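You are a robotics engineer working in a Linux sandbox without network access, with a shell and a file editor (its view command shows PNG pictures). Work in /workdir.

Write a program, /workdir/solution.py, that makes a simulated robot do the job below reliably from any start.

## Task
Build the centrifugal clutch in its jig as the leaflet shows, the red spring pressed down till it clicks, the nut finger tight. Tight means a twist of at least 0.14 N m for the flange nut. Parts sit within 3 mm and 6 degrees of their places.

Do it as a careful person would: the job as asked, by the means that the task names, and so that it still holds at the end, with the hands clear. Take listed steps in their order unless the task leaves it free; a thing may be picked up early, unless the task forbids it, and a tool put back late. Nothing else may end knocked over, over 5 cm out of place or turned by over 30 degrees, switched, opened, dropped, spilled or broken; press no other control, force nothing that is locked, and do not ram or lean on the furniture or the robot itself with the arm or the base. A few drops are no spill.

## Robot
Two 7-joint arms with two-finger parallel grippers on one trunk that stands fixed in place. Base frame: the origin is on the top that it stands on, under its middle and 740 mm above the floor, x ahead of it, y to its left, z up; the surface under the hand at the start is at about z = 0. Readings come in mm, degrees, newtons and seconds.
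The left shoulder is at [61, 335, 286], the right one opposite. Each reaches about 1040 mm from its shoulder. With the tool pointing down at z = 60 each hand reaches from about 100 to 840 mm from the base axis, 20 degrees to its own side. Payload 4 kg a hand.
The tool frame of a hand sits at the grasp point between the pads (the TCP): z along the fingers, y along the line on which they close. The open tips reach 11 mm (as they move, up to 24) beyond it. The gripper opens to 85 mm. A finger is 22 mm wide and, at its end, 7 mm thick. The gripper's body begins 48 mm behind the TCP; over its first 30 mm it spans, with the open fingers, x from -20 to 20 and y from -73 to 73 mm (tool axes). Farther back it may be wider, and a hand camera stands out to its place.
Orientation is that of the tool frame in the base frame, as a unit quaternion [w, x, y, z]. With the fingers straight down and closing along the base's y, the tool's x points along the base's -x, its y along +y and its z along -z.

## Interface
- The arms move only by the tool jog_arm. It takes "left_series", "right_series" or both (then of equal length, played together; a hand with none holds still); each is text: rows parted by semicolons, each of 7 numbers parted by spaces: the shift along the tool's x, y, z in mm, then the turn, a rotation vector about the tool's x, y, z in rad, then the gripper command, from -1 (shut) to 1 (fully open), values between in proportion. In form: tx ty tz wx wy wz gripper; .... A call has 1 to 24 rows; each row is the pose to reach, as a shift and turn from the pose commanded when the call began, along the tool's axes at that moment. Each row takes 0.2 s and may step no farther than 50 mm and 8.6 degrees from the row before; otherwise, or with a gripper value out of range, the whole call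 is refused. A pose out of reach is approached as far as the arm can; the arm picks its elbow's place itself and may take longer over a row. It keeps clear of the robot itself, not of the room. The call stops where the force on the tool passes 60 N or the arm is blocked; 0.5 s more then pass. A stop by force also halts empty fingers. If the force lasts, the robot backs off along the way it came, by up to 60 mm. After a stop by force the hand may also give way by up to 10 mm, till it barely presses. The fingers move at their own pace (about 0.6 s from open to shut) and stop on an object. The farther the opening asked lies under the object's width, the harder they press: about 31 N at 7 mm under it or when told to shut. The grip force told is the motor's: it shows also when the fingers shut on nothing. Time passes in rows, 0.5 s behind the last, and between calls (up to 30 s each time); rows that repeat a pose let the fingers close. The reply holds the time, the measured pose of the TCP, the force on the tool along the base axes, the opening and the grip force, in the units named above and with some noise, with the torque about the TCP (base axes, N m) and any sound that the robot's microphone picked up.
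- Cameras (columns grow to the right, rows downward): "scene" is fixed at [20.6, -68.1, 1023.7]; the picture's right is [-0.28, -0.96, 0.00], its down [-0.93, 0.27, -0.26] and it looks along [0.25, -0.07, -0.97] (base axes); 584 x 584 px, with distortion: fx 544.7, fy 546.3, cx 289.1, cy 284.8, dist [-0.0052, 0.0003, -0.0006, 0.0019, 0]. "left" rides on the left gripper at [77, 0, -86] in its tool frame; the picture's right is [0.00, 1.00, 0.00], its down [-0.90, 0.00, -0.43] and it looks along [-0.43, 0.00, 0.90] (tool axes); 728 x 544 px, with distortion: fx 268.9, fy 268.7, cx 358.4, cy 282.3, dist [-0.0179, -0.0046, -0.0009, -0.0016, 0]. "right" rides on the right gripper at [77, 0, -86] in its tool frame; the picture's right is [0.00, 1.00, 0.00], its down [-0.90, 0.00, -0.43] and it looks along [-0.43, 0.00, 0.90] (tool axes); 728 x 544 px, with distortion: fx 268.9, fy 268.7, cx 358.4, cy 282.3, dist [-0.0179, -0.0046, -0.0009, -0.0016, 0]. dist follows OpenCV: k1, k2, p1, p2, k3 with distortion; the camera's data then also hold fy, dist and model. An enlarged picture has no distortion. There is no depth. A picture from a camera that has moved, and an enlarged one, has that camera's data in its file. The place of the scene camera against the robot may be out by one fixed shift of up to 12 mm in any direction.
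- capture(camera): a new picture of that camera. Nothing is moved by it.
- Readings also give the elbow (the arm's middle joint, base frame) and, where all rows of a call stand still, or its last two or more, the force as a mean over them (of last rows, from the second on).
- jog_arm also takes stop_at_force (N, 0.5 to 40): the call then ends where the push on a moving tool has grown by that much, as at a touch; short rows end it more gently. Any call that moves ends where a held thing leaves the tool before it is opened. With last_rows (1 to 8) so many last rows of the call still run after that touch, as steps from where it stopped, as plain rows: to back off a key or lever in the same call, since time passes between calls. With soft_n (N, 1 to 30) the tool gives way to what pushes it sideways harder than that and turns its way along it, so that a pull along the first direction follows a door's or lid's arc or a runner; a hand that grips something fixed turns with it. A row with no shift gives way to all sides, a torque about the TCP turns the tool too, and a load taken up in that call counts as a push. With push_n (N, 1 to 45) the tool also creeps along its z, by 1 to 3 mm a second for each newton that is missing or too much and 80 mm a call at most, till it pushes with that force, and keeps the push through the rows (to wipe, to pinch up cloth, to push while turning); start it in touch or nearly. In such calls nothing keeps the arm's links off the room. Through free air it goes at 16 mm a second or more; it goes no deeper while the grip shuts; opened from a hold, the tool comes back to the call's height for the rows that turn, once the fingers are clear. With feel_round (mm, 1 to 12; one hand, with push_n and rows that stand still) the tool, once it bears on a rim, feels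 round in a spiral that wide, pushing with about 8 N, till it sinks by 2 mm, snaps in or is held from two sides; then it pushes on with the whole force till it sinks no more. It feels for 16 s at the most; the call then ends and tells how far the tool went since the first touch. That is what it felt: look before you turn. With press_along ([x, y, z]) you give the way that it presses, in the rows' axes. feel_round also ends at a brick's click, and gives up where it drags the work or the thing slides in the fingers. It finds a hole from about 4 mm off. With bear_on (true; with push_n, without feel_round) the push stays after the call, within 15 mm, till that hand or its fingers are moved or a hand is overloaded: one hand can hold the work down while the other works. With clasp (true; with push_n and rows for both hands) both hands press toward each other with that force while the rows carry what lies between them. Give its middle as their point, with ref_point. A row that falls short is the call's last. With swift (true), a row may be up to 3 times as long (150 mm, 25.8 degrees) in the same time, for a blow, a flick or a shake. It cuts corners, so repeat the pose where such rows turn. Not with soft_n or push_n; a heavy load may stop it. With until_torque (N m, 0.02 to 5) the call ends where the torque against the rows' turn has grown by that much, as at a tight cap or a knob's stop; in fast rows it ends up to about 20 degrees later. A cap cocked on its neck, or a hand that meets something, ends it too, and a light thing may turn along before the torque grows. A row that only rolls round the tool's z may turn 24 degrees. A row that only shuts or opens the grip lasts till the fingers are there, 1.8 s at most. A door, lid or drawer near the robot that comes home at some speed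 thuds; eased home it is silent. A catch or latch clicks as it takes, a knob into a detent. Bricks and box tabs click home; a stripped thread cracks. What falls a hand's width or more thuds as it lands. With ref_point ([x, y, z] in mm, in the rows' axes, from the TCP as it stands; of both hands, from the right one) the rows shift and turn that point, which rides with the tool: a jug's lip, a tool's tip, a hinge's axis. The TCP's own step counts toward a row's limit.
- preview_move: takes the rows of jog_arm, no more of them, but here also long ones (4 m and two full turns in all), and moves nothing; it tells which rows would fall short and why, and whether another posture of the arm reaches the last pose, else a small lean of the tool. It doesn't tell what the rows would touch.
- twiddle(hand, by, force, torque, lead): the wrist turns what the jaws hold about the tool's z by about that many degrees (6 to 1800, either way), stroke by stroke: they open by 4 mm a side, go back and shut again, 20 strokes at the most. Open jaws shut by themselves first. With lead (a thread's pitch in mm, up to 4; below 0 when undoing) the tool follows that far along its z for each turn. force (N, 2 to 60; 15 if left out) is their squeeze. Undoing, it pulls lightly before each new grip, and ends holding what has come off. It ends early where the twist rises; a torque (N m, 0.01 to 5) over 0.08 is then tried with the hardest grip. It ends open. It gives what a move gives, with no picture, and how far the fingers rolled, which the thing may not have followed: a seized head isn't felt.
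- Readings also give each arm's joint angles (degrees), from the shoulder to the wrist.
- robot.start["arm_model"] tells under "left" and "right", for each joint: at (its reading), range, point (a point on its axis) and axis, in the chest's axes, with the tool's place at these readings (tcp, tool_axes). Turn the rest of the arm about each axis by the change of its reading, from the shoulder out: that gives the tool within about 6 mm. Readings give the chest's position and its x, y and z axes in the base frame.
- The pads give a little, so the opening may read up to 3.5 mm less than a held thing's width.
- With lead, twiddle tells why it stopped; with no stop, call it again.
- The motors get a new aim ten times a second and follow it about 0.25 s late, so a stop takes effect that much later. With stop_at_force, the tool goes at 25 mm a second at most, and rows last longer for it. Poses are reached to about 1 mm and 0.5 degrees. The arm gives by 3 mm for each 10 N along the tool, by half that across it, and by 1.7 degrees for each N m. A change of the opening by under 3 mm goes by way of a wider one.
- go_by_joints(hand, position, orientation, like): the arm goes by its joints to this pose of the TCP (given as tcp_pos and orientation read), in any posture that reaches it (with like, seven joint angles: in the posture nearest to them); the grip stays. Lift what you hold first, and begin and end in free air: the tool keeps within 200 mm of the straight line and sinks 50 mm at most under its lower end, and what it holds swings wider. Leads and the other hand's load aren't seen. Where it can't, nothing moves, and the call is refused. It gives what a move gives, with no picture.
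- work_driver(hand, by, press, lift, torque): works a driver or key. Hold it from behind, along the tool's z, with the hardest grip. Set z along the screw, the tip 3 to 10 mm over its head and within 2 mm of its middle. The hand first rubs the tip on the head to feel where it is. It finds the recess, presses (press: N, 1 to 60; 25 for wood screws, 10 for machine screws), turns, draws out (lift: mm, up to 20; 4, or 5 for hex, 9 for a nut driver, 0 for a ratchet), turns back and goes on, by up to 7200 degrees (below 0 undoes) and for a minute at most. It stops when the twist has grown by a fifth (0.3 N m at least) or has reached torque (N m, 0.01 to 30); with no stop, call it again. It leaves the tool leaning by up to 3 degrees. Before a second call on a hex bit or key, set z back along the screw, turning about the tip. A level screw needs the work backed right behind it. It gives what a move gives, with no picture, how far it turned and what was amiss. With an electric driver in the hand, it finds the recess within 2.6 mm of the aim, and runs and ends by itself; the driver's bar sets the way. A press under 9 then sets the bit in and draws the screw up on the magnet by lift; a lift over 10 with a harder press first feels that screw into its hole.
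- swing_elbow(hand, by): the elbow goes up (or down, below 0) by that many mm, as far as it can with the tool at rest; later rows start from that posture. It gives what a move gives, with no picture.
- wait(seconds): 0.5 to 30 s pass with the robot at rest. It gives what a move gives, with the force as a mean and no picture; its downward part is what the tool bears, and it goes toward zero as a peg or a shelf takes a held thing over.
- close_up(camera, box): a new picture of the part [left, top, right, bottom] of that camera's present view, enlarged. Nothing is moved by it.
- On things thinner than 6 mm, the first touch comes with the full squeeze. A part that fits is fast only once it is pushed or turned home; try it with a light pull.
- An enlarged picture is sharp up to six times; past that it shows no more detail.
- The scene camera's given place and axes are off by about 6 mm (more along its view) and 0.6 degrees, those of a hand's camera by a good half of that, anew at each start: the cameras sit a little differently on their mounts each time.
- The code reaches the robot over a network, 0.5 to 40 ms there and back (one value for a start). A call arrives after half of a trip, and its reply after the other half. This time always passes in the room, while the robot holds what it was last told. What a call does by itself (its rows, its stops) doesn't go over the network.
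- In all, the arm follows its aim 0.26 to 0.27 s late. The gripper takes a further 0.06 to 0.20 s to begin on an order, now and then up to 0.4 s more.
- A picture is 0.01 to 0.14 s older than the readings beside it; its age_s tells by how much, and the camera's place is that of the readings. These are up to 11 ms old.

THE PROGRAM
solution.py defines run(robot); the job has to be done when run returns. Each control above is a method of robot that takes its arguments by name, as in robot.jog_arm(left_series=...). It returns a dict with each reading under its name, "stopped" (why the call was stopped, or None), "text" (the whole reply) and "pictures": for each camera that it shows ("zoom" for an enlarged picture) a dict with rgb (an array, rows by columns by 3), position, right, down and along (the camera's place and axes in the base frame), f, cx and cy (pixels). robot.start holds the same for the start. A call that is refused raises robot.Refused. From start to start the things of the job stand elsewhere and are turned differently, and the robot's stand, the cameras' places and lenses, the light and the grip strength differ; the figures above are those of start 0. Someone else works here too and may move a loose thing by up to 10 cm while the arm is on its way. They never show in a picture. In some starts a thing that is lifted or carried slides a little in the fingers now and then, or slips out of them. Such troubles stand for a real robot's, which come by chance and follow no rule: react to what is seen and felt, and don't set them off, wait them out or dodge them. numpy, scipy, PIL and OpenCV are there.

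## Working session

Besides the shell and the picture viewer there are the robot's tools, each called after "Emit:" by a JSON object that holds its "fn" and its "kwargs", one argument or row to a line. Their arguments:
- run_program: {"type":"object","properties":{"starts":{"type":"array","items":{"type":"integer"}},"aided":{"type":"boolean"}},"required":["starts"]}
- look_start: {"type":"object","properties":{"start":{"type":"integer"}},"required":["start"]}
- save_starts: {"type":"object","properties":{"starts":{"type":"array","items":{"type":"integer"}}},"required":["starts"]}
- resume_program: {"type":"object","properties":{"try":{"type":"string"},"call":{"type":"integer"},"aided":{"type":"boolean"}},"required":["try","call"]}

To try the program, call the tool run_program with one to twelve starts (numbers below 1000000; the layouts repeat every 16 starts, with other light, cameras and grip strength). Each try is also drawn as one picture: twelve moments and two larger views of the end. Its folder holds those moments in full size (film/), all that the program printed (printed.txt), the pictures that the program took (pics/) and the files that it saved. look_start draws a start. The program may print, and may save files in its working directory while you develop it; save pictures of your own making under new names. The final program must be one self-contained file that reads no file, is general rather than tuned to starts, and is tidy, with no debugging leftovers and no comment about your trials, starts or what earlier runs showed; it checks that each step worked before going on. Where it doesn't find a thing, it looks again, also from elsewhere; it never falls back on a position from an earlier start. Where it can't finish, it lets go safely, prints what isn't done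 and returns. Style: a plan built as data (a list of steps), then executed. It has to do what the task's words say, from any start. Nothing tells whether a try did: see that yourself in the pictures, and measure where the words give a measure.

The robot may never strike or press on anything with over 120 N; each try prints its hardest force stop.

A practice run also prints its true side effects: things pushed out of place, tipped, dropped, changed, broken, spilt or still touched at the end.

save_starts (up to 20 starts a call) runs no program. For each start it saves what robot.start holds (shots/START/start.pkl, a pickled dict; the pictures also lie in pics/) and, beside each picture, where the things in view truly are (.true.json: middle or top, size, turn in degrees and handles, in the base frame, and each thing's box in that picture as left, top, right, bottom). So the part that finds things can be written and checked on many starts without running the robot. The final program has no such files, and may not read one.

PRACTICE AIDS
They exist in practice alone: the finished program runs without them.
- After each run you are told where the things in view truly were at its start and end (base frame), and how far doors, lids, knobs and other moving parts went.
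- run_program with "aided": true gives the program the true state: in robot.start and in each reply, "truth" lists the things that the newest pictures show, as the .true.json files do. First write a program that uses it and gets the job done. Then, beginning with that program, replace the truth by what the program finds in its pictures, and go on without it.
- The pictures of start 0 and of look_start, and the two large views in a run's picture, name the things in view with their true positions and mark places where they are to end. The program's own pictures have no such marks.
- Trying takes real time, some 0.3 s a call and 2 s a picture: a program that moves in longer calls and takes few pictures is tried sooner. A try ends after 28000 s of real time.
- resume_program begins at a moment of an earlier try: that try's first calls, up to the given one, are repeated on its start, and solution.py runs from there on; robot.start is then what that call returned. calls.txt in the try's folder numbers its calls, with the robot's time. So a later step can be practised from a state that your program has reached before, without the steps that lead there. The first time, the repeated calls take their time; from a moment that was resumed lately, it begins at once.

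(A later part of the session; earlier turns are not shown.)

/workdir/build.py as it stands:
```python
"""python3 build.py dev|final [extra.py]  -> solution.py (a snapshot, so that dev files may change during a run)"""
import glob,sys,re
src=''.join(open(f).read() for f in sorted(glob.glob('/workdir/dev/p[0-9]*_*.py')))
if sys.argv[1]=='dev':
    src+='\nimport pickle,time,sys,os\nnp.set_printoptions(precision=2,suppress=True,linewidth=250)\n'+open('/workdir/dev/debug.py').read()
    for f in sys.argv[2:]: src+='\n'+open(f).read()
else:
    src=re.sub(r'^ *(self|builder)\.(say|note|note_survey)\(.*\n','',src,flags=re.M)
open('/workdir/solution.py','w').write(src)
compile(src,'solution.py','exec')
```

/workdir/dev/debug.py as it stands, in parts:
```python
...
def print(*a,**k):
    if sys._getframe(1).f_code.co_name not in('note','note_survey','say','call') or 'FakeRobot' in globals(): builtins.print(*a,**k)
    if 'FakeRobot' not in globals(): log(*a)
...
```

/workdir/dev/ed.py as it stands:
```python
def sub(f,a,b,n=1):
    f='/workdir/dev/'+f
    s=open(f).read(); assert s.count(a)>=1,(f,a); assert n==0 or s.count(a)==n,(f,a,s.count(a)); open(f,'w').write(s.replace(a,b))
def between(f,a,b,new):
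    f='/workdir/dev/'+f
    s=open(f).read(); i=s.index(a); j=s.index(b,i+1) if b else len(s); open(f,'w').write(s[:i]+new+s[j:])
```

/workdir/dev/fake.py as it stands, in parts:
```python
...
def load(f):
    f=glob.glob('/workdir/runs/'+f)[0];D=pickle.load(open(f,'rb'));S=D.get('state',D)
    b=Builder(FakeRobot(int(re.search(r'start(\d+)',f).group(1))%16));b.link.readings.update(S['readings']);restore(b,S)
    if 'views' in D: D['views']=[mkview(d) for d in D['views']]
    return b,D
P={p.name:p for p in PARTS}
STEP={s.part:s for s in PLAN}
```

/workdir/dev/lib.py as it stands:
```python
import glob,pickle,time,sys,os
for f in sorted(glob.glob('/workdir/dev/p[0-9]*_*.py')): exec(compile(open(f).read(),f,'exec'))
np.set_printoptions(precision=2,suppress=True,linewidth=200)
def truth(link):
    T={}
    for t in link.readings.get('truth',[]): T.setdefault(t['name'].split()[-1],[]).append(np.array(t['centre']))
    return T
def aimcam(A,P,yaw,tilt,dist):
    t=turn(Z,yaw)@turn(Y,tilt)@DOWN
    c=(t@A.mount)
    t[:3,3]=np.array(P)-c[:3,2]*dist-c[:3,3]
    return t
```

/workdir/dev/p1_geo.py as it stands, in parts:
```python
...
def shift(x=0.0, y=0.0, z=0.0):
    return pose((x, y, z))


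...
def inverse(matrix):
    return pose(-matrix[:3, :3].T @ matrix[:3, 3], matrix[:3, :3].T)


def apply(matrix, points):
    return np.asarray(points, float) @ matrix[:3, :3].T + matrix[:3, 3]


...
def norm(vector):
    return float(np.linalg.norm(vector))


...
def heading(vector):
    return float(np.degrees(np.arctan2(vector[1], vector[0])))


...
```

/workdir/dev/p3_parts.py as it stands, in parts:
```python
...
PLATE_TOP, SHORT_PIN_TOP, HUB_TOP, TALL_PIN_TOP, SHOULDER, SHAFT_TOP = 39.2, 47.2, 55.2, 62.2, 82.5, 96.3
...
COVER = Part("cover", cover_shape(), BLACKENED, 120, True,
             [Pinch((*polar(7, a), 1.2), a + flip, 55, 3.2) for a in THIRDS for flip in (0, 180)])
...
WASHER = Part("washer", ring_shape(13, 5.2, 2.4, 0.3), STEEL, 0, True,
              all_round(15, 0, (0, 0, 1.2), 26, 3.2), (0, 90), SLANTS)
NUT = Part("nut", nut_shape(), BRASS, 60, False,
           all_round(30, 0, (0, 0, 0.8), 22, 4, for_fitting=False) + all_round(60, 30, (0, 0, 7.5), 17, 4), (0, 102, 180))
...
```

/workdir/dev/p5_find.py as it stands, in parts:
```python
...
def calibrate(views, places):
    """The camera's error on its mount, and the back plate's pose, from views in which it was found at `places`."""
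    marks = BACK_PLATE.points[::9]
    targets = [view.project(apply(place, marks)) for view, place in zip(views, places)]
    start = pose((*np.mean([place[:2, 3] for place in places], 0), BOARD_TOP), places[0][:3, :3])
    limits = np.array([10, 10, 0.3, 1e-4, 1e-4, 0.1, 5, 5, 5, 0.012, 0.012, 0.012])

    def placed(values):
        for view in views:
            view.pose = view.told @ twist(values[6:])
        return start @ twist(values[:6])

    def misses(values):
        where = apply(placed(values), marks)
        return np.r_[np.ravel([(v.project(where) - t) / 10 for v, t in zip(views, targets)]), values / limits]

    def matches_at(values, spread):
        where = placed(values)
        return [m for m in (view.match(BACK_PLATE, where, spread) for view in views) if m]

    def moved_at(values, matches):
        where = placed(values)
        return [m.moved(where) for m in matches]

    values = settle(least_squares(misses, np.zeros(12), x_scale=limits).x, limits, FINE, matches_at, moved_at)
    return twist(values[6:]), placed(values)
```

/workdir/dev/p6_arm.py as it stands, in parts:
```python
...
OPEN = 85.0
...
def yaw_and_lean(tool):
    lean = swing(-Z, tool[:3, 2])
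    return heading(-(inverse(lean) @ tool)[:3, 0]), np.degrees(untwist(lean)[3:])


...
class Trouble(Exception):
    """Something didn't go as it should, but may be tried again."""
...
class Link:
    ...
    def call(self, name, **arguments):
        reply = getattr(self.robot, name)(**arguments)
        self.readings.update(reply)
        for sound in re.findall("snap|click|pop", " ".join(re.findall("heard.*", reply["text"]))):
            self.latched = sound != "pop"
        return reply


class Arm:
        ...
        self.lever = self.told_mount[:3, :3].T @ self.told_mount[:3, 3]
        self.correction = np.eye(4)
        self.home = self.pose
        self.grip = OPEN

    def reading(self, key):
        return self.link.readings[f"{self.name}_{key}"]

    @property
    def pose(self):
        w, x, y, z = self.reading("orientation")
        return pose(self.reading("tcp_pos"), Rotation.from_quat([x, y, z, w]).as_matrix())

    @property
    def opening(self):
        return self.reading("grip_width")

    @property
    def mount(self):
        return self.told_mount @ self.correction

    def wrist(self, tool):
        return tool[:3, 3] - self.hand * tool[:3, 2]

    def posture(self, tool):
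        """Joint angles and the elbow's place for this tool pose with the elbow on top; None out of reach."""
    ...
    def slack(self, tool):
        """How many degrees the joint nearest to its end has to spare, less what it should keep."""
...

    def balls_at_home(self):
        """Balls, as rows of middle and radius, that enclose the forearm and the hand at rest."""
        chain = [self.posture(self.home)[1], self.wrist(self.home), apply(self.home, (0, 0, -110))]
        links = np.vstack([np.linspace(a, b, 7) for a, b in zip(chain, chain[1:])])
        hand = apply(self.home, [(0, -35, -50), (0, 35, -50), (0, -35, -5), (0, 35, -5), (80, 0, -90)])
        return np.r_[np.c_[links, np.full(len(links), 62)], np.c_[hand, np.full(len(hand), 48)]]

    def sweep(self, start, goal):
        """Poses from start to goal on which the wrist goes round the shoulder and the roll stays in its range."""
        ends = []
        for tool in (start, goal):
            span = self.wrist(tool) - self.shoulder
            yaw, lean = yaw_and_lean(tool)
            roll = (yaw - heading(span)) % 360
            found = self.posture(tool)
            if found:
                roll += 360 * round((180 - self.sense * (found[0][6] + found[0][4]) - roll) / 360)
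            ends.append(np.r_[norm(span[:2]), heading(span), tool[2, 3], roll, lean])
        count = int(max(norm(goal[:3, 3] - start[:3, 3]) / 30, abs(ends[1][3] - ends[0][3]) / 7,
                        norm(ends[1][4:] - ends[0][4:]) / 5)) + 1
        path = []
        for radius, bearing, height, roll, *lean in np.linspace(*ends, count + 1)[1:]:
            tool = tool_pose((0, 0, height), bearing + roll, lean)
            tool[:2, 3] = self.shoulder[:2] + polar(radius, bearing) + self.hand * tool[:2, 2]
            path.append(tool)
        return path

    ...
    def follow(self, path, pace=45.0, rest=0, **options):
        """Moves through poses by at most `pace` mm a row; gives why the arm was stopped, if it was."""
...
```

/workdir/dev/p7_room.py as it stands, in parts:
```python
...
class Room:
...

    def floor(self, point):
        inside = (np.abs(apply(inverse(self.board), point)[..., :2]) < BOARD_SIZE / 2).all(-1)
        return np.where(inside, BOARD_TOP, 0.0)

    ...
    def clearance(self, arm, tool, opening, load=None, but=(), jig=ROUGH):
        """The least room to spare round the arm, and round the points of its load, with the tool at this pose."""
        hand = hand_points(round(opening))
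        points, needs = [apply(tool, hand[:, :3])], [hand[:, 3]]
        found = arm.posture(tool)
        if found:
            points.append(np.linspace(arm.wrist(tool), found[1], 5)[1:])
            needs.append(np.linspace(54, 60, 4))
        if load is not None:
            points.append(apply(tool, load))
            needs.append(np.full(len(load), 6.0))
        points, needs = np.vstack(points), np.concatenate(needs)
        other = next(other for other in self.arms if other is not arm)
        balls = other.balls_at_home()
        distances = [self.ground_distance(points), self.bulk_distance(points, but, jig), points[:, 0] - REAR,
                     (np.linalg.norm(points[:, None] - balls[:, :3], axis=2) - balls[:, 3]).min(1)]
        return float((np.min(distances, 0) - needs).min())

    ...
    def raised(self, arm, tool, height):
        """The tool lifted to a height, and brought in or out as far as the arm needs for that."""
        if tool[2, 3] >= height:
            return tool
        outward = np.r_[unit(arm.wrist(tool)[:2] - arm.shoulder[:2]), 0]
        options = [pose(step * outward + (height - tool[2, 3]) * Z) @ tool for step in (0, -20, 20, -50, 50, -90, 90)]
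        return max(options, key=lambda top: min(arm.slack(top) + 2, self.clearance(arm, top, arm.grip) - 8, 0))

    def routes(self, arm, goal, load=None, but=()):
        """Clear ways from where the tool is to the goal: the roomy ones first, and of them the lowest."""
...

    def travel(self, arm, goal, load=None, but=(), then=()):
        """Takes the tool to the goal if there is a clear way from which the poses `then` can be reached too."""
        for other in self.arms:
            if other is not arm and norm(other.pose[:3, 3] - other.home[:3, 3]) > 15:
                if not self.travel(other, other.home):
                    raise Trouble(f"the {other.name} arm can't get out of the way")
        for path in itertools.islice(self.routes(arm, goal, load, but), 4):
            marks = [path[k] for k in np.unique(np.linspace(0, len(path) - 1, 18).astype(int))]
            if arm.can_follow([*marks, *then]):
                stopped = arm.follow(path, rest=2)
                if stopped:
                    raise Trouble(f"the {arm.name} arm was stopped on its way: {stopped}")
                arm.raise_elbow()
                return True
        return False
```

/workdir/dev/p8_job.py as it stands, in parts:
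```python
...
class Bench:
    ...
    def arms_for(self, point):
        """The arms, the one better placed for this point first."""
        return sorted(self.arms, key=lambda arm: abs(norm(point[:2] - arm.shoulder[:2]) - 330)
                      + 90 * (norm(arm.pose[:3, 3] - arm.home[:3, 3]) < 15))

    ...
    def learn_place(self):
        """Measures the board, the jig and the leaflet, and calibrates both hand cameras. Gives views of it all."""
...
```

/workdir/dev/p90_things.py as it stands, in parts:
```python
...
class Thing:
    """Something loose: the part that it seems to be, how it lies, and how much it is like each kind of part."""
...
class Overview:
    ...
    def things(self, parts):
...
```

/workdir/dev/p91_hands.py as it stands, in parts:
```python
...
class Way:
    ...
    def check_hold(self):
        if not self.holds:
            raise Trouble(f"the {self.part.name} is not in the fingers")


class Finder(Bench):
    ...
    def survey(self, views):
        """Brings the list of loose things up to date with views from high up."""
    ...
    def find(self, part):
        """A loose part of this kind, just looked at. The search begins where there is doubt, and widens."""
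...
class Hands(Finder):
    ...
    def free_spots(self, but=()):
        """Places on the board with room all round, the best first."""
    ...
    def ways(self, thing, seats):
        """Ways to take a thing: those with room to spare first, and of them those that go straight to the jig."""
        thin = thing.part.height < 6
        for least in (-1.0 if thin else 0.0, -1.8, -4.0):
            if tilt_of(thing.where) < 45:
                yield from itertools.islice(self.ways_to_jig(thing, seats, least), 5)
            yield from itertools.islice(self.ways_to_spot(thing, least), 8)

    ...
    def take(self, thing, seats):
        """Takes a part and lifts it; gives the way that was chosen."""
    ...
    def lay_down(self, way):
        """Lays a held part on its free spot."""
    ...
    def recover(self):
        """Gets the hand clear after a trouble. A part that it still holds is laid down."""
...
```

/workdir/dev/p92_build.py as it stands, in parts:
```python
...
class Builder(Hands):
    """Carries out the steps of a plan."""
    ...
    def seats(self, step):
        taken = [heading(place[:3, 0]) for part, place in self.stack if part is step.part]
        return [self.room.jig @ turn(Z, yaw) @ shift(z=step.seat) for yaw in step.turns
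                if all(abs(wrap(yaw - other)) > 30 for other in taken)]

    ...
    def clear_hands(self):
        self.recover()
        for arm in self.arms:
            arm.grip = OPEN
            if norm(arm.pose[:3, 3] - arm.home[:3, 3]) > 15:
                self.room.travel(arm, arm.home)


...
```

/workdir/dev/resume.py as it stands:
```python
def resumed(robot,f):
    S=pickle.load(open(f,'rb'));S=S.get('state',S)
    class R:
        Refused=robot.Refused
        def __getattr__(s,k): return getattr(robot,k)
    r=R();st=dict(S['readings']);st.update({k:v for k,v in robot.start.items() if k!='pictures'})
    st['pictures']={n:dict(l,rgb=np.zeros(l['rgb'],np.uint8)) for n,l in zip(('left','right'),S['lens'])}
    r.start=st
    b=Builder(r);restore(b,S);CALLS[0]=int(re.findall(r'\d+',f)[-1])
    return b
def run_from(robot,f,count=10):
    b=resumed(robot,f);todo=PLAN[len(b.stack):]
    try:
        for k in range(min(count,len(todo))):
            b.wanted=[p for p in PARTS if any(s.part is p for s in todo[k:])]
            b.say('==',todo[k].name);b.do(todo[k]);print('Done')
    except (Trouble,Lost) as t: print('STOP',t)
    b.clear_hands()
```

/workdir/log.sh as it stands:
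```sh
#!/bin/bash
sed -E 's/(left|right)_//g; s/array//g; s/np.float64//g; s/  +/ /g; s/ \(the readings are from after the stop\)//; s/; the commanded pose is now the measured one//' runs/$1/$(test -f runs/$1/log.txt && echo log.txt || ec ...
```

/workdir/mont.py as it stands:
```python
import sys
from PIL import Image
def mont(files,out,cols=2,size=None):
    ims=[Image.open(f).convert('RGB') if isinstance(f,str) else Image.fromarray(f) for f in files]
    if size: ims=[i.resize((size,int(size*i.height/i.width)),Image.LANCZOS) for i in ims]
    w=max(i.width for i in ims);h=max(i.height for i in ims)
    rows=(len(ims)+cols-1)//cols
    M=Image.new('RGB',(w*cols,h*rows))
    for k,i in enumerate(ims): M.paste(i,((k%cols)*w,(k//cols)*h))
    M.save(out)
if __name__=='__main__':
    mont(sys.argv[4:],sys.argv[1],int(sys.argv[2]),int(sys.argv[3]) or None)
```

```bash
cd /workdir; ./log.sh 014_start18 | sed -n 1,75p | cut -c1-200; python3 build.py dev; cat > /tmp/i.py <<'E'
exec(open('/workdir/dev/fake.py').read())
b,D=load('014_start18/n011*pkl');arm=b.arms[1];part=P[D['part']]
b.room.things=[t for t in b.room.things if norm(t.middle-apply(D['where'],part.shape.middle))>15]
th=Thing(part,D['where'])
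print('board',b.room.board[:3,3],heading(b.room.board[:3,0]),'jig',b.room.jig[:3,3],'spots',b.free_spots([th]))
for way in itertools.islice(b.ways(th,b.seats(STEP[part])),10):
    arm=way.arm
    start=shift(z=40)@th.where@way.grip.tool@shift(z=-12);arm.grip=way.width-10;way.held=inverse(way.grip.tool)
    q=Rotation.from_matrix(start[:3,:3]).as_quat();b.link.readings[arm.name+'_tcp_pos']=start[:3,3];b.link.readings[arm.name+'_orientation']=np.roll(q,1)
    goal=shift(z=SHAFT_TOP+14-STEP[part].seat if way.to_jig else 25)@way.goal@way.grip.tool
    print(arm.name,way.to_jig,start[:3,3].round(),yaw_and_lean(start),goal[:3,3].round(),yaw_and_lean(goal),[ (round(arm.slack(t)),round(b.room.clearance(arm,t,arm.grip,way.load))) for t in (start,goal)])
    t=time.time();p=next(b.room.routes(arm,goal,way.load),None);print('   ',None if p is None else len(p),time.time()-t)
    if p is None:
        for z in (100,190,330):
            stops=[start,b.room.raised(arm,start,z),b.room.raised(arm,goal,z),goal]
            path=[tool for a,c in zip(stops,stops[1:]) if norm(a-c)>1e-6 for tool in arm.sweep(a,c)]
            print(z,[(round(arm.slack(t)),round(b.room.clearance(arm,t,arm.grip,way.load))) for t in path])
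E
python3 /tmp/i.py
```

```text
 1 c54 t1334 survey 6: shoe 1.20 [232 100 22]; shoe 0.98 [241 307 22]; spacer 0.92 [ 338 -219 18]; washer 0.90 [ 211 -228 27]; cover 0.89 [226 225 15]; bush 0.76 [135 83 
== first shoe c54
 2 c60 t1401 inspect shoe {'shoe': 0.75} at [233.4 99.7 22.1] tilt 0.4
 3 c63 t1415 before shoe left jig=True open=71.9 (-14.540923103593643, ([ 0., -0., 0.])) 0.70 at [233.4 99.8 21.7] tilt 0.5
 descent False 0.99 False [0.7, -0.5, 0.1] [-0.88 -0.24 -0.99] c66
 closed 58.0 57.9 32.0 [0.0, -0.1, 0.2] c67
 in hand [0.67 0.73] across 0.2 tipped 1.1 spin 0.1 slid False [-0. -0.17 0.09] [-0.72 -0.1 1.13] 58.0 c73
 4 c73 t1446 held shoe at [275.2 -20.6 132.7] tilt 0.3
 jig [-0.15 0.24 0. -0. 0. -0.57] 0.67 c74
 down True -0.45 [0.3, 0.0, -0.1] [ 1.07 -0.36 0. 0.15 -0.04 0.01] c81
 seen 0 0.79 [-0.06 -0.99 -0.02] 0.4 -0.3 c89
 5 c89 t1492 seated shoe 0.7873563663224181 at [274.2 -21. 60.9] tilt 0.4
Done: first shoe.
== second shoe c89
 6 c95 t1541 inspect shoe {'shoe': 0.76} at [240.5 306.5 21.4] tilt 0.6
 7 c102 t1572 before shoe right jig=True open=71.9 (-35.67840071128503, ([ 0., -0., 0.])) 0.77 at [241.1 306.4 21.3] tilt 0.2
 descent False 0.28 False [-1.0, 0.8, 0.8] [-0.29 0.28 -0.28] c108
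 closed 57.9 57.9 32.8 [-1.1, 0.4, 0.7] c109
 in hand [0.72 0.76] across 0.2 tipped 0.1 spin 0.7 slid False [0. 0.13 0.11] [-0.53 0.17 0.85] 57.9 c116
 8 c116 t1607 held shoe at [249.5 6.7 132.2] tilt 0.1
 jig [-0.08 0.11 0. 0. -0. 0.63] 0.72 c117
 down True 4.74 [0.6, -0.6, 1.3] [-0.31 -0.16 0.01 -0.2 0.17 -0.25] c123
 seen 0 0.77 [ 0.03 0.2 -0.08] 0.3 -0.5 c132
 9 c132 t1647 seated shoe 0.7749793622554577 at [250. 6.9 60.9] tilt 0.3
Done: second shoe.
== third shoe c132
 10 c142 t1699 inspect shoe {'shoe': 0.76} at [116.9 136.4 14.4] tilt 32.0
 11 c147 t1725 before shoe right jig=False open=71.9 (4.9689952920415354, ([-3.73, 7.82, 0. ])) 0.86 at [117. 136.2 14.5] tilt 32.2
 descent False 0.45 False [0.2, 0.9, -0.5] [ 0.63 0.78 -0.45] c151
 closed 58.1 57.9 34.7 [1.0, -0.2, 0.4] c152
third shoe: there is no clear way for the shoe.
Laying the shoe down: there is no clear way for the shoe.
 12 c162 t1833 survey 1: spacer 0.92 [ 338 -219 18]; washer 0.90 [ 211 -228 27]; cover 0.81 [219 228 16]; spring 0.71 [322 225 16]; shoe 0.50 [120 137 7]; drum 0.47 [ 109
 13 c170 t1896 inspect shoe {'shoe': 0.74} at [118.4 139.1 15.1] tilt 34.8
 14 c175 t1956 before shoe right jig=False open=71.9 (4.249925669095758, ([-4.15, 15.07, 0. ])) 0.81 at [118.1 139. 14.9] tilt 35.0
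 descent False 0.52 False [0.0, 0.9, -0.1] [-0.86 -0.76 -0.52] c177
 closed 58.2 57.9 34.3 [-1.5, 0.0, 0.2] c178
 in hand [0.76 0.76] across 0.2 tipped 1.1 spin 0.4 slid False [ 0.11 -0.22 0.02] [-0. -0.2 0.21] 58.2 c185
 15 c185 t1992 held shoe at [339.4 121. 47.3] tilt 0.2
 16 c202 t2047 inspect shoe {'shoe': 0.77} at [339.4 120.8 22. ] tilt 0.8
 17 c205 t2057 before shoe left jig=True open=71.9 (129.7483339427191, ([ 0., -0., 0.])) 0.78 at [339.6 120.9 21.5] tilt 0.3
 descent False -0.68 False [0.2, 0.5, 0.4] [-0.52 0.47 0.68] c209
 closed 58.2 57.9 34.9 [-0.8, 0.8, -0.1] c210
 in hand [0.8 0.82] across 0.2 tipped 0.4 spin 0.2 slid False [-0.1 -0.22 0.07] [-0.54 -0.14 0.75] 58.2 c216
 18 c216 t2090 held shoe at [283.8 14. 132.5] tilt 0.0
 jig [ 0.45 -0.48 -0. -0. 0. -0.5 ] 0.67 c217
 down True 5.85 [0.8, -0.3, 1.1] [ 0.51 -0.82 0.01 -0.07 -0.34 -0.04] c224
 seen 0 0.79 [ 0.17 0.29 -0.23] 1.9 -0.7 c232
 19 c232 t2136 seated shoe 0.7861188782910293 at [285.9 14.3 60.7] tilt 1.9
Done: third shoe.
== red spring c232
 20 c238 t2152 inspect spring {'spring': 0.62} at [324.9 219.7 25.2] tilt 0.4
 21 c241 t2158 before spring left jig=True open=60.4 (-137.7792576533167, ([ 0., -0., 0.])) 0.73 at [324.5 219.9 25. ] tilt 0.0
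 descent False -0.38 False [0.3, 0.8, 0.6] [ 0.84 -0.46 0.38] c245
 closed 46.1 46.4 30.5 [-0.5, -0.1, 0.2] c246
 in hand [0.64 0.66] across 0.1 tipped 0.6 spin 0.1 slid False [0.07 0.02 0.02] [-0.31 0.04 0.63] 46.1 c251
 22 c251 t2182 held spring at [272.1 -0.7 126.4] tilt 0.2
 !! heard: snap c257
 down False -0.32 [-0.9, 0.5, 4.4] [-0.04 -0.11 0. -0.01 -0.02 0.08] c257
 seen 0 0.57 [-0.42 -0.12 -1.13] 0.2 0.1 c265
 23 c265 t2219 seated spring 0.574830068709098 at [269.9 -0.1 64.4] tilt 0.2
Done: red spring.
== cover c265
 24 c271 t2237 inspect cover {'cover': 0.76} at [227. 219.9 25.3] tilt 1.8
cover: the left arm can't get out of the way.
 25 c274 t2267 survey 1: spacer 0.92 [ 338 -219 18]; washer 0.90 [ 211 -228 27]; bush 0.85 [124 76 9]; cover 0.53 [223 219 16]; nut 0.37 [ 453 -110 6]; shoe 0.28 [ 50 -54
 26 c280 t2293 inspect cover {'cover': 0.77} at [227.1 220.1 24.6] tilt 0.9
cover: the left arm can't get out of the way.
 27 c283 t2313 survey 1: spacer 0.92 [ 338 -219 18]; washer 0.90 [ 211 -228 27]; cover 0.69 [227 220 16]; bush 0.68 [135 82 23]; nut 0.37 [ 453 -110 6]; shoe 0.28 [ 50 -5
 28 c289 t2336 inspect cover {'cover': 0.77} at [227.1 220.2 24.4] tilt 0.8
cover: the left arm can't get out of the way.
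 29 c292 t2360 survey 1: spacer 0.92 [ 338 -219 18]; washer 0.90 [ 211 -228 27]; cover 0.72 [227 220 17]; bush 0.64 [135 83 23]; nut 0.37 [ 453 -110 6]; shoe 0.28 [ 50 -5
 30 c298 t2380 inspect cover {'cover': 0.77} at [227. 220. 24.7] tilt 0.9
cover: the left arm can't get out of the way.
 31 c301 t2407 survey 1: spacer 0.92 [ 338 -219 18]; washer 0.90 [ 211 -228 27]; cover 0.71 [227 220 16]; bush 0.65 [135 83 23]; nut 0.37 [ 453 -110 6]; shoe 0.28 [ 50 -5
board [279.61   0.55  -0.  ] -89.8552749604878 jig [269.83   0.47  13.7 ] spots [array([ 299.96, -139.4 ,   14.  ]), array([339.3, 120.7,  14. ]), array([199.86, -99.66,  14.  ]), array([359.86, -99.25,  14.  ])]
right False [118. 137.  83.] (4.859094212689747, array([-3.94,  7.64,  0.  ])) [332. 124.  62.] (160.19999999947976, array([-13.55, -37.64,   0.  ])) [(43, 12), (21, -2)]
    None 15.90121865272522
100 [(44, 12), (50, 11), (51, 11), (52, 11), (40, 11), (41, 11), (42, 11), (42, 11), (43, 10), (44, 9), (45, 8), (46, 7), (47, 6), (48, 5), (49, 4), (49, 4), (50, 3), (49, 2), (49, 2), (48, 2), (47, 1), (47, 1), (46, 1), (46, 1), (45, 1), (44, 1), (44, 2), (43, 2), (42, 2), (42, 3), (35, 3), (32, 2), (28, 0), (25, -1), (21, -2)]
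190 [(44, 11), (44, 11), (40, 12), (43, 13), (43, 12), (43, 12), (44, 11), (44, 11), (44, 10), (43, 10), (43, 9), (43, 9), (43, 8), (43, 7), (43, 7), (43, 6), (42, 6), (42, 6), (42, 5), (42, 5), (42, 4), (42, 4), (42, 4), (42, 3), (42, 3), (42, 3), (41, 3), (41, 3), (41, 3), (41, 3), (41, 3), (41, 3), (41, 3), (36, 2), (33, 0), (30, -2), (27, -3), (24, -3), (21, -2)]
330 [(44, 11), (44, 11), (41, 12), (43, 13), (40, 15), (35, 16), (31, 18), (26, 17), (22, 17), (21, 16), (21, 16), (21, 16), (21, 15), (21, 15), (21, 15), (21, 14), (21, 14), (21, 14), (21, 13), (22, 13), (22, 13), (22, 12), (22, 12), (22, 12), (23, 11), (23, 11), (23, 11), (24, 11), (24, 10), (24, 10), (25, 10), (25, 9), (25, 8), (26, 8), (26, 7), (26, 6), (27, 6), (27, 5), (27, 4), (31, 2), (34, 0), (38, -1), (35, -1), (32, 0), (29, 1), (27, -2), (24, -3), (21, -2)]
right False [118. 137.  83.] (-175.14090578716431, array([-3.94,  7.64,  0.  ])) [ 303. -132.   62.] (-109.80000000025024, array([-37.64,  13.55,   0.  ])) [(48, 12), (39, 3)]
    18 0.37530040740966797
right False [118. 137.  85.] (4.859094212689747, array([-3.94,  7.64,  0.  ])) [345. 113.  63.] (-49.800000000310256, array([30.55, 25.82,  0.  ])) [(43, 12), (21, 19)]
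    11 0.3643326759338379
right False [118. 137.  85.] (-175.14090578716431, array([-3.94,  7.64,  0.  ])) [ 304. -131.   63.] (-109.80000000025024, array([-37.64,  13.55,   0.  ])) [(48, 12), (39, 3)]
    18 0.5225889682769775
right False [123. 138.  83.] (4.569768157401172, array([-4.74, 17.61,  0.  ])) [333. 129.  61.] (130.19999999950974, array([-38.19, -32.27,   0.  ])) [(32, 27), (15, 14)]
    38 0.6670644283294678
right False [115. 137.  84.] (4.859094212689747, array([-3.94,  7.64,  0.  ])) [334. 123.  64.] (160.19999999947976, array([-13.55, -37.64,   0.  ])) [(43, 10), (21, -1)]
    35 7.823984861373901
right False [115. 137.  84.] (-175.14090578716431, array([-3.94,  7.64,  0.  ])) [ 303. -134.   64.] (-109.80000000025024, array([-37.64,  13.55,   0.  ])) [(48, 10), (39, 3)]
    18 0.4398527145385742
right False [117. 137.  81.] (4.859094212689747, array([-3.94,  7.64,  0.  ])) [333. 124.  61.] (160.19999999947976, array([-13.55, -37.64,   0.  ])) [(43, 12), (21, -1)]
    None 15.11841607093811
100 [(44, 11), (50, 11), (51, 11), (52, 11), (40, 11), (41, 11), (42, 11), (42, 11), (43, 10), (44, 9), (45, 8), (46, 7), (47, 6), (48, 5), (48, 5), (49, 4), (50, 3), (49, 3), (49, 2), (48, 2), (47, 2), (47, 1), (46, 1), (46, 1), (45, 2), (44, 2), (44, 2), (43, 3), (42, 3), (42, 4), (35, 5), (32, 2), (28, 1), (25, 0), (21, -1)]
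190 [(44, 11), (44, 11), (40, 12), (43, 13), (43, 12), (43, 12), (44, 11), (44, 11), (44, 10), (43, 10), (43, 9), (43, 9), (43, 8), (43, 8), (43, 7), (43, 7), (42, 6), (42, 6), (42, 5), (42, 5), (42, 5), (42, 4), (42, 4), (42, 4), (42, 4), (42, 4), (42, 4), (41, 4), (41, 4), (41, 4), (41, 4), (41, 4), (41, 4), (36, 2), (33, 0), (30, -1), (27, -2), (24, -2), (21, -1)]
330 [(44, 11), (44, 11), (40, 12), (43, 13), (40, 15), (36, 16), (31, 18), (26, 17), (22, 17), (22, 16), (21, 16), (21, 16), (21, 15), (21, 15), (21, 15), (21, 14), (21, 14), (21, 14), (21, 13), (22, 13), (22, 13), (22, 13), (22, 12), (22, 12), (23, 12), (23, 11), (23, 11), (24, 11), (24, 11), (24, 10), (25, 10), (25, 9), (25, 9), (26, 8), (26, 8), (27, 7), (27, 6), (27, 6), (28, 5), (31, 3), (34, 1), (37, 0), (36, 0), (34, 0), (31, 2), (29, 1), (26, -2), (23, -2), (21, -1)]
right False [122. 138.  84.] (4.859094212689747, array([-3.94,  7.64,  0.  ])) [347. 111.  60.] (-49.800000000310256, array([30.55, 25.82,  0.  ])) [(43, 15), (20, 19)]
    11 0.4247756004333496
right False [122. 138.  84.] (-175.14090578716431, array([-3.94,  7.64,  0.  ])) [ 305. -128.   60.] (-109.80000000025024, array([-37.64,  13.55,   0.  ])) [(49, 15), (39, 3)]
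    18 0.5332045555114746
```

```bash
cd /workdir; cat > /tmp/e.py <<'E'
exec(open('/workdir/dev/ed.py').read())
between('p91_hands.py','''                tool = shift(z=2.5) @ goal @ grip.tool
''','''                    return goal
''','''                width = grip.pinch.width
                needs = [(2.5, width, 0), (2.5, min(width + 12, OPEN), 0), (25, width, 6), (90, width, 6)]
                tools = [shift(z=height) @ goal @ grip.tool for height, *_ in needs]
                if all(arm.slack(tool) > 5 and self.room.clearance(arm, tool, opening, but=but) > room
                       for tool, (_, opening, room) in zip(tools, needs)):
''')
E
cat dev/ed.py; python3 /tmp/e.py; sed -n '/def best_spot/,/return None/p' dev/p91_hands.py; ./log.sh 014_start30 220 | sed -n '/== washer/,$p' | head -60
```

```text
def sub(f,a,b,n=1):
    f='/workdir/dev/'+f
    s=open(f).read(); assert s.count(a)>=1,(f,a); assert n==0 or s.count(a)==n,(f,a,s.count(a)); open(f,'w').write(s.replace(a,b))
def between(f,a,b,new):
    f='/workdir/dev/'+f
    s=open(f).read(); i=s.index(a); j=s.index(b,i+1) if b else len(s); open(f,'w').write(s[:i]+new+s[j:])
    def best_spot(self, arm, part, grip, tipped, spots, but=()):
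        """Where, and turned how, the part is best laid down; None if the hand has no room for it."""
        for spot in spots:
            goals = [resting(part, turn(Z, yaw) @ tipped, spot, BOARD_TOP) for yaw in range(0, 360, 30)]
            for goal in sorted(goals, key=lambda goal: -arm.slack(goal @ grip.tool))[:5]:
                width = grip.pinch.width
                needs = [(2.5, width, 0), (2.5, min(width + 12, OPEN), 0), (25, width, 6), (90, width, 6)]
                tools = [shift(z=height) @ goal @ grip.tool for height, *_ in needs]
                if all(arm.slack(tool) > 5 and self.room.clearance(arm, tool, opening, but=but) > room
                       for tool, (_, opening, room) in zip(tools, needs)):
                    return goal
        return None
== washer c398
 40 c404 t2612 inspect washer {'washer': 0.76} at [ 210.2 -330. 24.7] tilt 0.6
 41 c411 t2634 before washer left jig=True open=40 (108.37825102690422, ([ 0., -0., 0.])) 0.78 at [ 210.2 -330.4 24.4] tilt 0.4
 descent False -0.01 False [-1.3, 0.5, -0.1] [ 0.03 -0.14 0.01] c416
 closed 24.3 26 39.1 [-0.3, -0.1, 0.2] c417
washer: there is no clear way for the washer.
 in hand [0.69 0.72] across 0.2 tipped 0.6 spin -0.4 slid False [ 0.2 -0.07 0.04] [-0.73 -0.04 1.36] 23.9 c425
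 42 c425 t2674 held washer at [222. 19.3 42.4] tilt 0.0
 43 c439 t2700 inspect washer {'washer': 0.78} at [220.2 21.3 15.4] tilt 0.7
 44 c442 t2706 before washer left jig=True open=40 (74.79461422118952, ([ 0., -0., 0.])) 0.79 at [220.3 21.2 15.2] tilt 0.2
 descent True -0.38 True [-0.8, 0.4, 0.7] [0.54 0.18 0.38] c446
 closed 24.0 26 38.4 [-0.7, -1.3, 5.7] c447
 in hand [0.73 0.74] across 0.2 tipped 0.2 spin 0.9 slid False [ 0.13 -0.09 0.03] [-0.42 -0.07 0.84] 24.0 c452
 45 c452 t2732 held washer at [ 271.1 -100.4 125. ] tilt 0.3
 !! jog_arm stopped in row 2 (left hand): the held thing left the tool c453
washer: the left arm was stopped: stopped in row 2 (left hand): the held thing left the tool.
 seen 0 0.37 [0.8 4.16 3.84] 20.0 -0.8 c464
 46 c464 t2756 seated washer 0.55 at None tilt None
 47 c467 t2765 survey 1: nut 0.60 [ 411 -212 20]; washer 0.29 [228 -94 15]
 48 c473 t2781 inspect washer {'washer': 0.21} at [223.9 -90.7 38.4] tilt 74.1
 49 c479 t2804 onjig washer 0.6882676241534378 at [236.2 -94.9 83.6] tilt 2.9
 50 c482 t2817 before washer right jig=True open=40 (-26.218142088146895, ([-1.19, 2.66, 0. ])) 0.82 at [235.8 -94.5 83.7] tilt 2.5
 descent False 0.77 False [-1.1, 1.0, 2.1] [ 0.36 0.9 -0.77] c486
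 closed 16.4 26 1.9 [-1.0, 2.0, 8.8] c487
washer: the washer is not in the fingers.
 51 c492 t2850 survey 1: nut 0.60 [ 411 -212 20]
 52 c498 t2877 onjig washer 0.3127453990282364 at [262. -98.8 81.8] tilt 67.2
 53 c521 t2947 survey 6: nut 0.61 [ 411 -212 20]; washer 0.30 [ 132 -322 27]; washer 0.23 [ 153 -107 27]
 54 c527 t2975 inspect washer {'washer': 0.29} at [ 96.8 -344.2 -8.7] tilt 61.4
 55 c537 t3013 inspect washer {'washer': 0.33} at [ 150.4 -114.7 6.7] tilt 77.2
 56 c548 t3042 inspect washer {'washer': 0.26} at [ 407.1 -417.7 1.1] tilt 85.8
 57 c554 t3060 onjig washer 0.6645195280775094 at [234.5 -98.3 83.3] tilt 2.0
 58 c557 t3068 before washer right jig=True open=40 (-94.3460485265363, ([-0.3 , 2.02, 0. ])) 0.75 at [234.5 -98. 83.1] tilt 1.8
 descent True 21.16 False [-2.0, -0.1, 0.5] [ -0.15 -0.08 -21.16] c563
washer: the fingers met something beside the washer.
 59 c568 t3098 survey 1: nut 0.61 [ 411 -212 20]
 60 c574 t3115 onjig washer 0.3747571089981943 at [ 269.2 -100.4 94.7] tilt 8.5
 61 c597 t3169 survey 6: nut 0.60 [ 411 -212 20]; washer 0.30 [ 132 -323 27]
 62 c605 t3196 inspect washer {'washer': 0.28} at [ 133. -310.8 28. ] tilt 85.0
 63 c612 t3215 inspect washer {'washer': 0.43} at [128.6 -75.6 6.4] tilt 86.3
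 64 c618 t3232 inspect washer {'washer': 0.44} at [ 152.3 -111.3 7.7] tilt 89.5
 65 c627 t3253 inspect washer {'washer': 0.28} at [ 412.8 -424.8 2.4] tilt 70.2
 66 c633 t3266 inspect washer {'washer': 0.21} at [ 142.3 -120.8 12.7] tilt 14.6
 67 c639 t3284 onjig washer 0.34731295883081714 at [268.9 -99.6 97.3] tilt 10.2
 68 c673 t3372 survey 9: nut 0.60 [ 411 -212 20]; washer 0.24 [ 249 -422 13]
 69 c679 t3396 inspect washer {'washer': 0.28} at [ 239.6 -418.5 1.6] tilt 89.2
 70 c685 t3413 inspect washer {'washer': 0.26} at [ 297.8 -425.1 2.6] tilt 68.8
 71 c691 t3429 inspect washer {'washer': 0.42} at [ 181.5 -421.1 10.5] tilt 89.3
 72 c697 t3443 inspect washer {'washer': 0.33} at [ 340.1 -421. 25.4] tilt 89.6
 73 c703 t3457 inspect washer {'washer': 0.33} at [ 382.4 -421. 24.9] tilt 89.5
 74 c709 t3473 inspect washer {'washer': 0.28} at [ 158.3 -421. 12.6] tilt 89.4
 75 c733 t3526 survey 6: nut 0.62 [ 410 -212 20]; washer 0.38 [202 -99 27]
 76 c739 t3542 inspect washer {'washer': 0.07} at [ 220.8 -109. 13.3] tilt 13.5
 77 c745 t3555 inspect washer {'washer': 0.28} at [ 153.3 -117.7 24. ] tilt 82.9
 78 c752 t3571 inspect washer {'washer': 0.31} at [134.8 -71.2 25.7] tilt 74.0
 79 c759 t3586 inspect washer {'washer': 0.34} at [130. -66.5 20.3] tilt 83.1
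 80 c765 t3601 inspect washer {'washer': 0.38} at [128.8 -72.3 10.4] tilt 86.4
 81 c771 t3615 inspect washer {'washer': 0.31} at [ 152.1 -112.5 9.7] tilt 89.7
 82 c777 t3629 inspect washer {'washer': 0.24} at [ 143.6 -132.2 14.7] tilt 83.7
 83 c783 t3646 onjig washer 0.34132709471771494 at [269.2 -99.1 102.8] tilt 20.0
```

```bash
cd /workdir; cat > /tmp/x.py <<'E'
def run(robot):
    b=resumed(robot,glob.glob('/workdir/runs/014_start30/n043*pkl')[0]);b.wanted=[WASHER,NUT]
    b.room.things.append(Thing(WASHER,pickle.load(open(glob.glob('/workdir/runs/014_start30/n043*pkl')[0],'rb'))['where']))
    b.ways_to_jig=lambda *a:iter(())
    for sq in (4,10,4,10,4,10):
        WASHER.squeeze=sq
        try:
            b.recover()
            way=b.take(b.find(WASHER),[])
            arm=way.arm;p=arm.pose;ops=[arm.opening]
            for k in range(4):
                s=arm.follow([shift(z=30)@p,shift(x=20,z=30)@p,p],pace=30,rest=2);ops.append(arm.opening)
                if s: print('stopped',s);break
                b.link.call('wait',seconds=5)
            print('squeeze',sq,ops,arm.reading('gripper_force'))
            way.check_hold()
            b.lay_down(way)
        except Trouble as t: print('squeeze',sq,t)
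E
grep -n "import" dev/lib.py build.py dev/base0.py | head; cat build.py; python3 build.py dev dev/resume.py /tmp/x.py
```

```text
dev/lib.py:1:import glob,pickle,time,sys,os
build.py:2:import glob,sys,re
build.py:5:    src+='\nimport pickle,time,sys,os\nnp.set_printoptions(precision=2,suppress=True,linewidth=250)\n'+open('/workdir/dev/debug.py').read()
dev/base0.py:1:import numpy as np, pickle, time
dev/base0.py:2:from scipy.spatial.transform import Rotation as Rot
"""python3 build.py dev|final [extra.py]  -> solution.py (a snapshot, so that dev files may change during a run)"""
import glob,sys,re
src=''.join(open(f).read() for f in sorted(glob.glob('/workdir/dev/p[0-9]*_*.py')))
if sys.argv[1]=='dev':
    src+='\nimport pickle,time,sys,os\nnp.set_printoptions(precision=2,suppress=True,linewidth=250)\n'+open('/workdir/dev/debug.py').read()
    for f in sys.argv[2:]: src+='\n'+open(f).read()
else:
    src=re.sub(r'^ *(self|builder)\.(say|note|note_survey)\(.*\n','',src,flags=re.M)
open('/workdir/solution.py','w').write(src)
compile(src,'solution.py','exec')
```

```bash
cd /workdir; sed -i '1i import glob' /tmp/x.py; python3 build.py dev dev/resume.py /tmp/x.py
```

```text
(no output)
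```

Emit:
{"fn": "resume_program", "kwargs": {
  "try": "014_start30",
  "call": 439
}}

```text
start 30: the program crashed; ended at 807 s after 0 calls; force stops 0; side effects: none; picture: runs/015_start30/film.png
truly, at the start (base frame, mm): clutch shoe middle [197.0, -124.0, 22.0], turned -176.0 degrees; clutch shoe middle [421.0, 103.0, 22.0], turned -71.0 degrees; clutch shoe middle [116.0, 20.0, 15.0], turned -8.0 degrees; three-cornered shoe cover middle [227.0, 120.0, 24.0], turned -90.0 degrees; drum spacer middle [375.0, -375.0, 18.0], turned 180.0 degrees; bronze bush middle [389.0, -307.0, 23.0], turned -85.0 degrees; sprocket drum middle [286.0, -243.0, 36.0], turned -115.0 degrees; drum washer middle [210.0, -330.0, 24.0], turned -90.0 degrees; red garter spring middle [325.0, 120.0, 26.0], turned -90.0 degrees; flange nut middle [411.0, -212.0, 20.0], turned 177.0 degrees; clutch leaflet middle [564.0, -13.0, 133.0], turned -90.0 degrees; clutch back plate middle [270.0, -100.0, 63.0], turned -90.0 degrees; clutch board middle [280.0, -100.0, 14.0], turned -90.0 degrees
truly, at the end (base frame, mm): clutch shoe middle [286.0, -85.0, 61.0], turned 1.0 degrees; clutch shoe middle [275.0, -120.0, 61.0], turned -119.0 degrees; clutch shoe middle [182.0, -82.0, 20.0], turned 47.0 degrees; three-cornered shoe cover middle [227.0, 120.0, 24.0], turned -90.0 degrees; drum spacer middle [375.0, -375.0, 18.0], turned 180.0 degrees; bronze bush middle [392.0, -308.0, 23.0], turned -85.0 degrees; sprocket drum middle [284.0, -244.0, 36.0], turned -116.0 degrees; drum washer middle [210.0, -330.0, 24.0], turned -90.0 degrees; red garter spring middle [271.0, -99.0, 67.0], turned -153.0 degrees; flange nut middle [411.0, -212.0, 20.0], turned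 177.0 degrees; clutch back plate middle [271.0, -99.0, 63.0], turned -90.0 degrees; clutch board middle [280.0, -100.0, 14.0], turned -90.0 degrees; clutch leaflet middle [564.0, -13.0, 133.0], turned -90.0 degrees
Traceback (most recent call last):
  File "solution.py", line 2122, in run
    way=b.take(b.find(WASHER),[])
               ~~~~~~^^^^^^^^
  File "solution.py", line 1579, in find
    found = self.inspect(thing, part)
  File "solution.py", line 1540, in inspect
    views = self.two_views(point, half, but=[thing], jig=FULL if at_jig else ROUGH)
  File "solution.py", line 1192, in two_views
    while view := self.look(arm, point, half, views[0] if views else None, **sight):
                  ~~~~~~~~~^^^^^^^^^^^^^^^^^^^^^^^^^^^^^^^^^^^^^^^^^^^^^^^^^^^^^^^^
  File "solution.py", line 1184, in look
    if self.room.travel(arm, tool):
       ~~~~~~~~~~~~~~~~^^^^^^^^^^^
  File "solution.py", line 1104, in travel
    if not self.travel(other, other.home):
           ~~~~~~~~~~~^^^^^^^^^^^^^^^^^^^
  File "solution.py", line 1104, in travel
    if not self.travel(other, other.home):
           ~~~~~~~~~~~^^^^^^^^^^^^^^^^^^^
  File "solution.py", line 1104, in travel
    if not self.travel(other, other.home):
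           ~~~~~~~~~~~^^^^^^^^^^^^^^^^^^^
  File "solution.py", line 1103, in travel
    if other is not arm and norm(other.pose[:3, 3] - other.home[:3, 3]) > 15:
                                 ^^^^^^^^^^
  File "solution.py", line 810, in pose
    return pose(self.reading("tcp_pos"), Rotation.from_quat([x, y, z, w]).as_matrix())
  File "solution.py", line 19, in pose
    matrix = np.eye(4)
RecursionError: maximum recursion depth exceeded
```

```bash
cd /workdir; cat > /tmp/e.py <<'E'
exec(open('/workdir/dev/ed.py').read())
between('p6_arm.py','''    def balls_at_home(self):''','''    def sweep(''','''    def balls(self, tool):
        """Balls, as rows of middle and radius, that enclose the forearm and the hand with the tool at this pose."""
        found = self.posture(tool)
        chain = [found[1] if found else self.reading("elbow"), self.wrist(tool), apply(tool, (0, 0, -110))]
        links = np.vstack([np.linspace(a, b, 7) for a, b in zip(chain, chain[1:])])
        hand = apply(tool, [(0, -35, -50), (0, 35, -50), (0, -35, -5), (0, 35, -5), (80, 0, -90)])
        return np.r_[np.c_[links, np.full(len(links), 62)], np.c_[hand, np.full(len(hand), 48)]]

''')
sub('p6_arm.py','''    @property
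    def mount(self):''','''    @property
    def away(self):
        return norm(np.subtract(self.reading("tcp_pos"), self.home[:3, 3])) > 15

    @property
    def mount(self):''')
sub('p7_room.py','''        other = next(other for other in self.arms if other is not arm)
        balls = other.balls_at_home()
''','''        other = self.other(arm)
        balls = other.balls(other.pose if arm.away and other.away else other.home)
''')
sub('p7_room.py','''    def floor(self, point):''','''    def other(self, arm):
        return next(other for other in self.arms if other is not arm)

    def floor(self, point):''')
between('p7_room.py','''    def travel(self''','''        for path in itertools.islice(self.routes''','''    def travel(self, arm, goal, load=None, but=(), then=()):
        """Sends the other arm home, and then drives this one to the goal."""
        other = self.other(arm)
        if other.away and not self.drive(other, other.home):
            if not (arm.away and self.drive(arm, arm.home, load) and self.drive(other, other.home)):
                raise Trouble(f"the {other.name} arm can't get out of the way")
        return self.drive(arm, goal, load, but, then)

    def drive(self, arm, goal, load=None, but=(), then=()):
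        """Takes the tool to the goal if there is a clear way from which the poses `then` can be reached too."""
''')
sub('p8_job.py','''                      + 90 * (norm(arm.pose[:3, 3] - arm.home[:3, 3]) < 15))''','''                      - 90 * arm.away)''')
sub('p8_job.py','''- 330)
                      - 90 * arm.away)''','''- 330) - 90 * arm.away)''')
sub('p92_build.py','''            if norm(arm.pose[:3, 3] - arm.home[:3, 3]) > 15:
''','''            if arm.away:
''')
sub('p5_find.py','limits = np.array([10, 10, 0.3, 1e-4','limits = np.array([10, 10, 0.05, 1e-4')
E
python3 /tmp/e.py; grep -n "home" dev/p*.py | grep -v '"""'; cat > /tmp/x.py <<'E'
def run(robot):
    b=Builder(robot);b.survey(b.learn_place())
    print('jig',b.room.jig[:3,3])
    b.ways_to_jig=lambda *a:iter(())
    for part,sq in [(WASHER,s) for s in (10,4,10,4,10,4,10)]+[(COVER,s) for s in (10,4,10,4,10)]:
        part.squeeze=sq
        try:
            b.recover()
            way=b.take(b.find(part),[])
            arm=way.arm;p=arm.pose;ops=[arm.opening]
            for k in range(3):
                s=arm.follow([shift(z=30)@p,shift(x=20,z=30)@p,p],pace=30,rest=2);ops.append(arm.opening)
                if s: print('stopped',s);break
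                b.link.call('wait',seconds=5)
            print(part.name,'squeeze',sq,ops,arm.reading('gripper_force'))
            way.check_hold()
            b.lay_down(way)
        except Trouble as t: print('squeeze',sq,t)
        except Lost as t: print(t)
    b.clear_hands()
E
python3 build.py dev /tmp/x.py
```

```text
dev/p6_arm.py:93:        self.home = self.pose
dev/p6_arm.py:110:        return norm(np.subtract(self.reading("tcp_pos"), self.home[:3, 3])) > 15
dev/p7_room.py:94:        balls = other.balls(other.pose if arm.away and other.away else other.home)
dev/p7_room.py:140:        if other.away and not self.drive(other, other.home):
dev/p7_room.py:141:            if not (arm.away and self.drive(arm, arm.home, load) and self.drive(other, other.home)):
dev/p8_job.py:38:            home = tool_pose((*arm.shoulder[:2] + polar(300, bearing), 345), bearing + 90 * arm.sense)
dev/p8_job.py:39:            if self.room.clearance(arm, home, OPEN) > 5:
dev/p8_job.py:41:        arm.home = home
dev/p8_job.py:42:        x, y, z, w = Rotation.from_matrix(home[:3, :3]).as_quat()
dev/p8_job.py:44:            self.link.call("go_by_joints", hand=arm.name, position=home[:3, 3].tolist(), orientation=[w, x, y, z],
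dev/p8_job.py:45:                           like=arm.posture(home)[0].tolist())
dev/p8_job.py:47:            arm.follow(arm.sweep(arm.pose, home))
dev/p92_build.py:150:            print(f"{step.name}: it isn't home yet.")
dev/p92_build.py:172:                self.room.travel(arm, arm.home)
```

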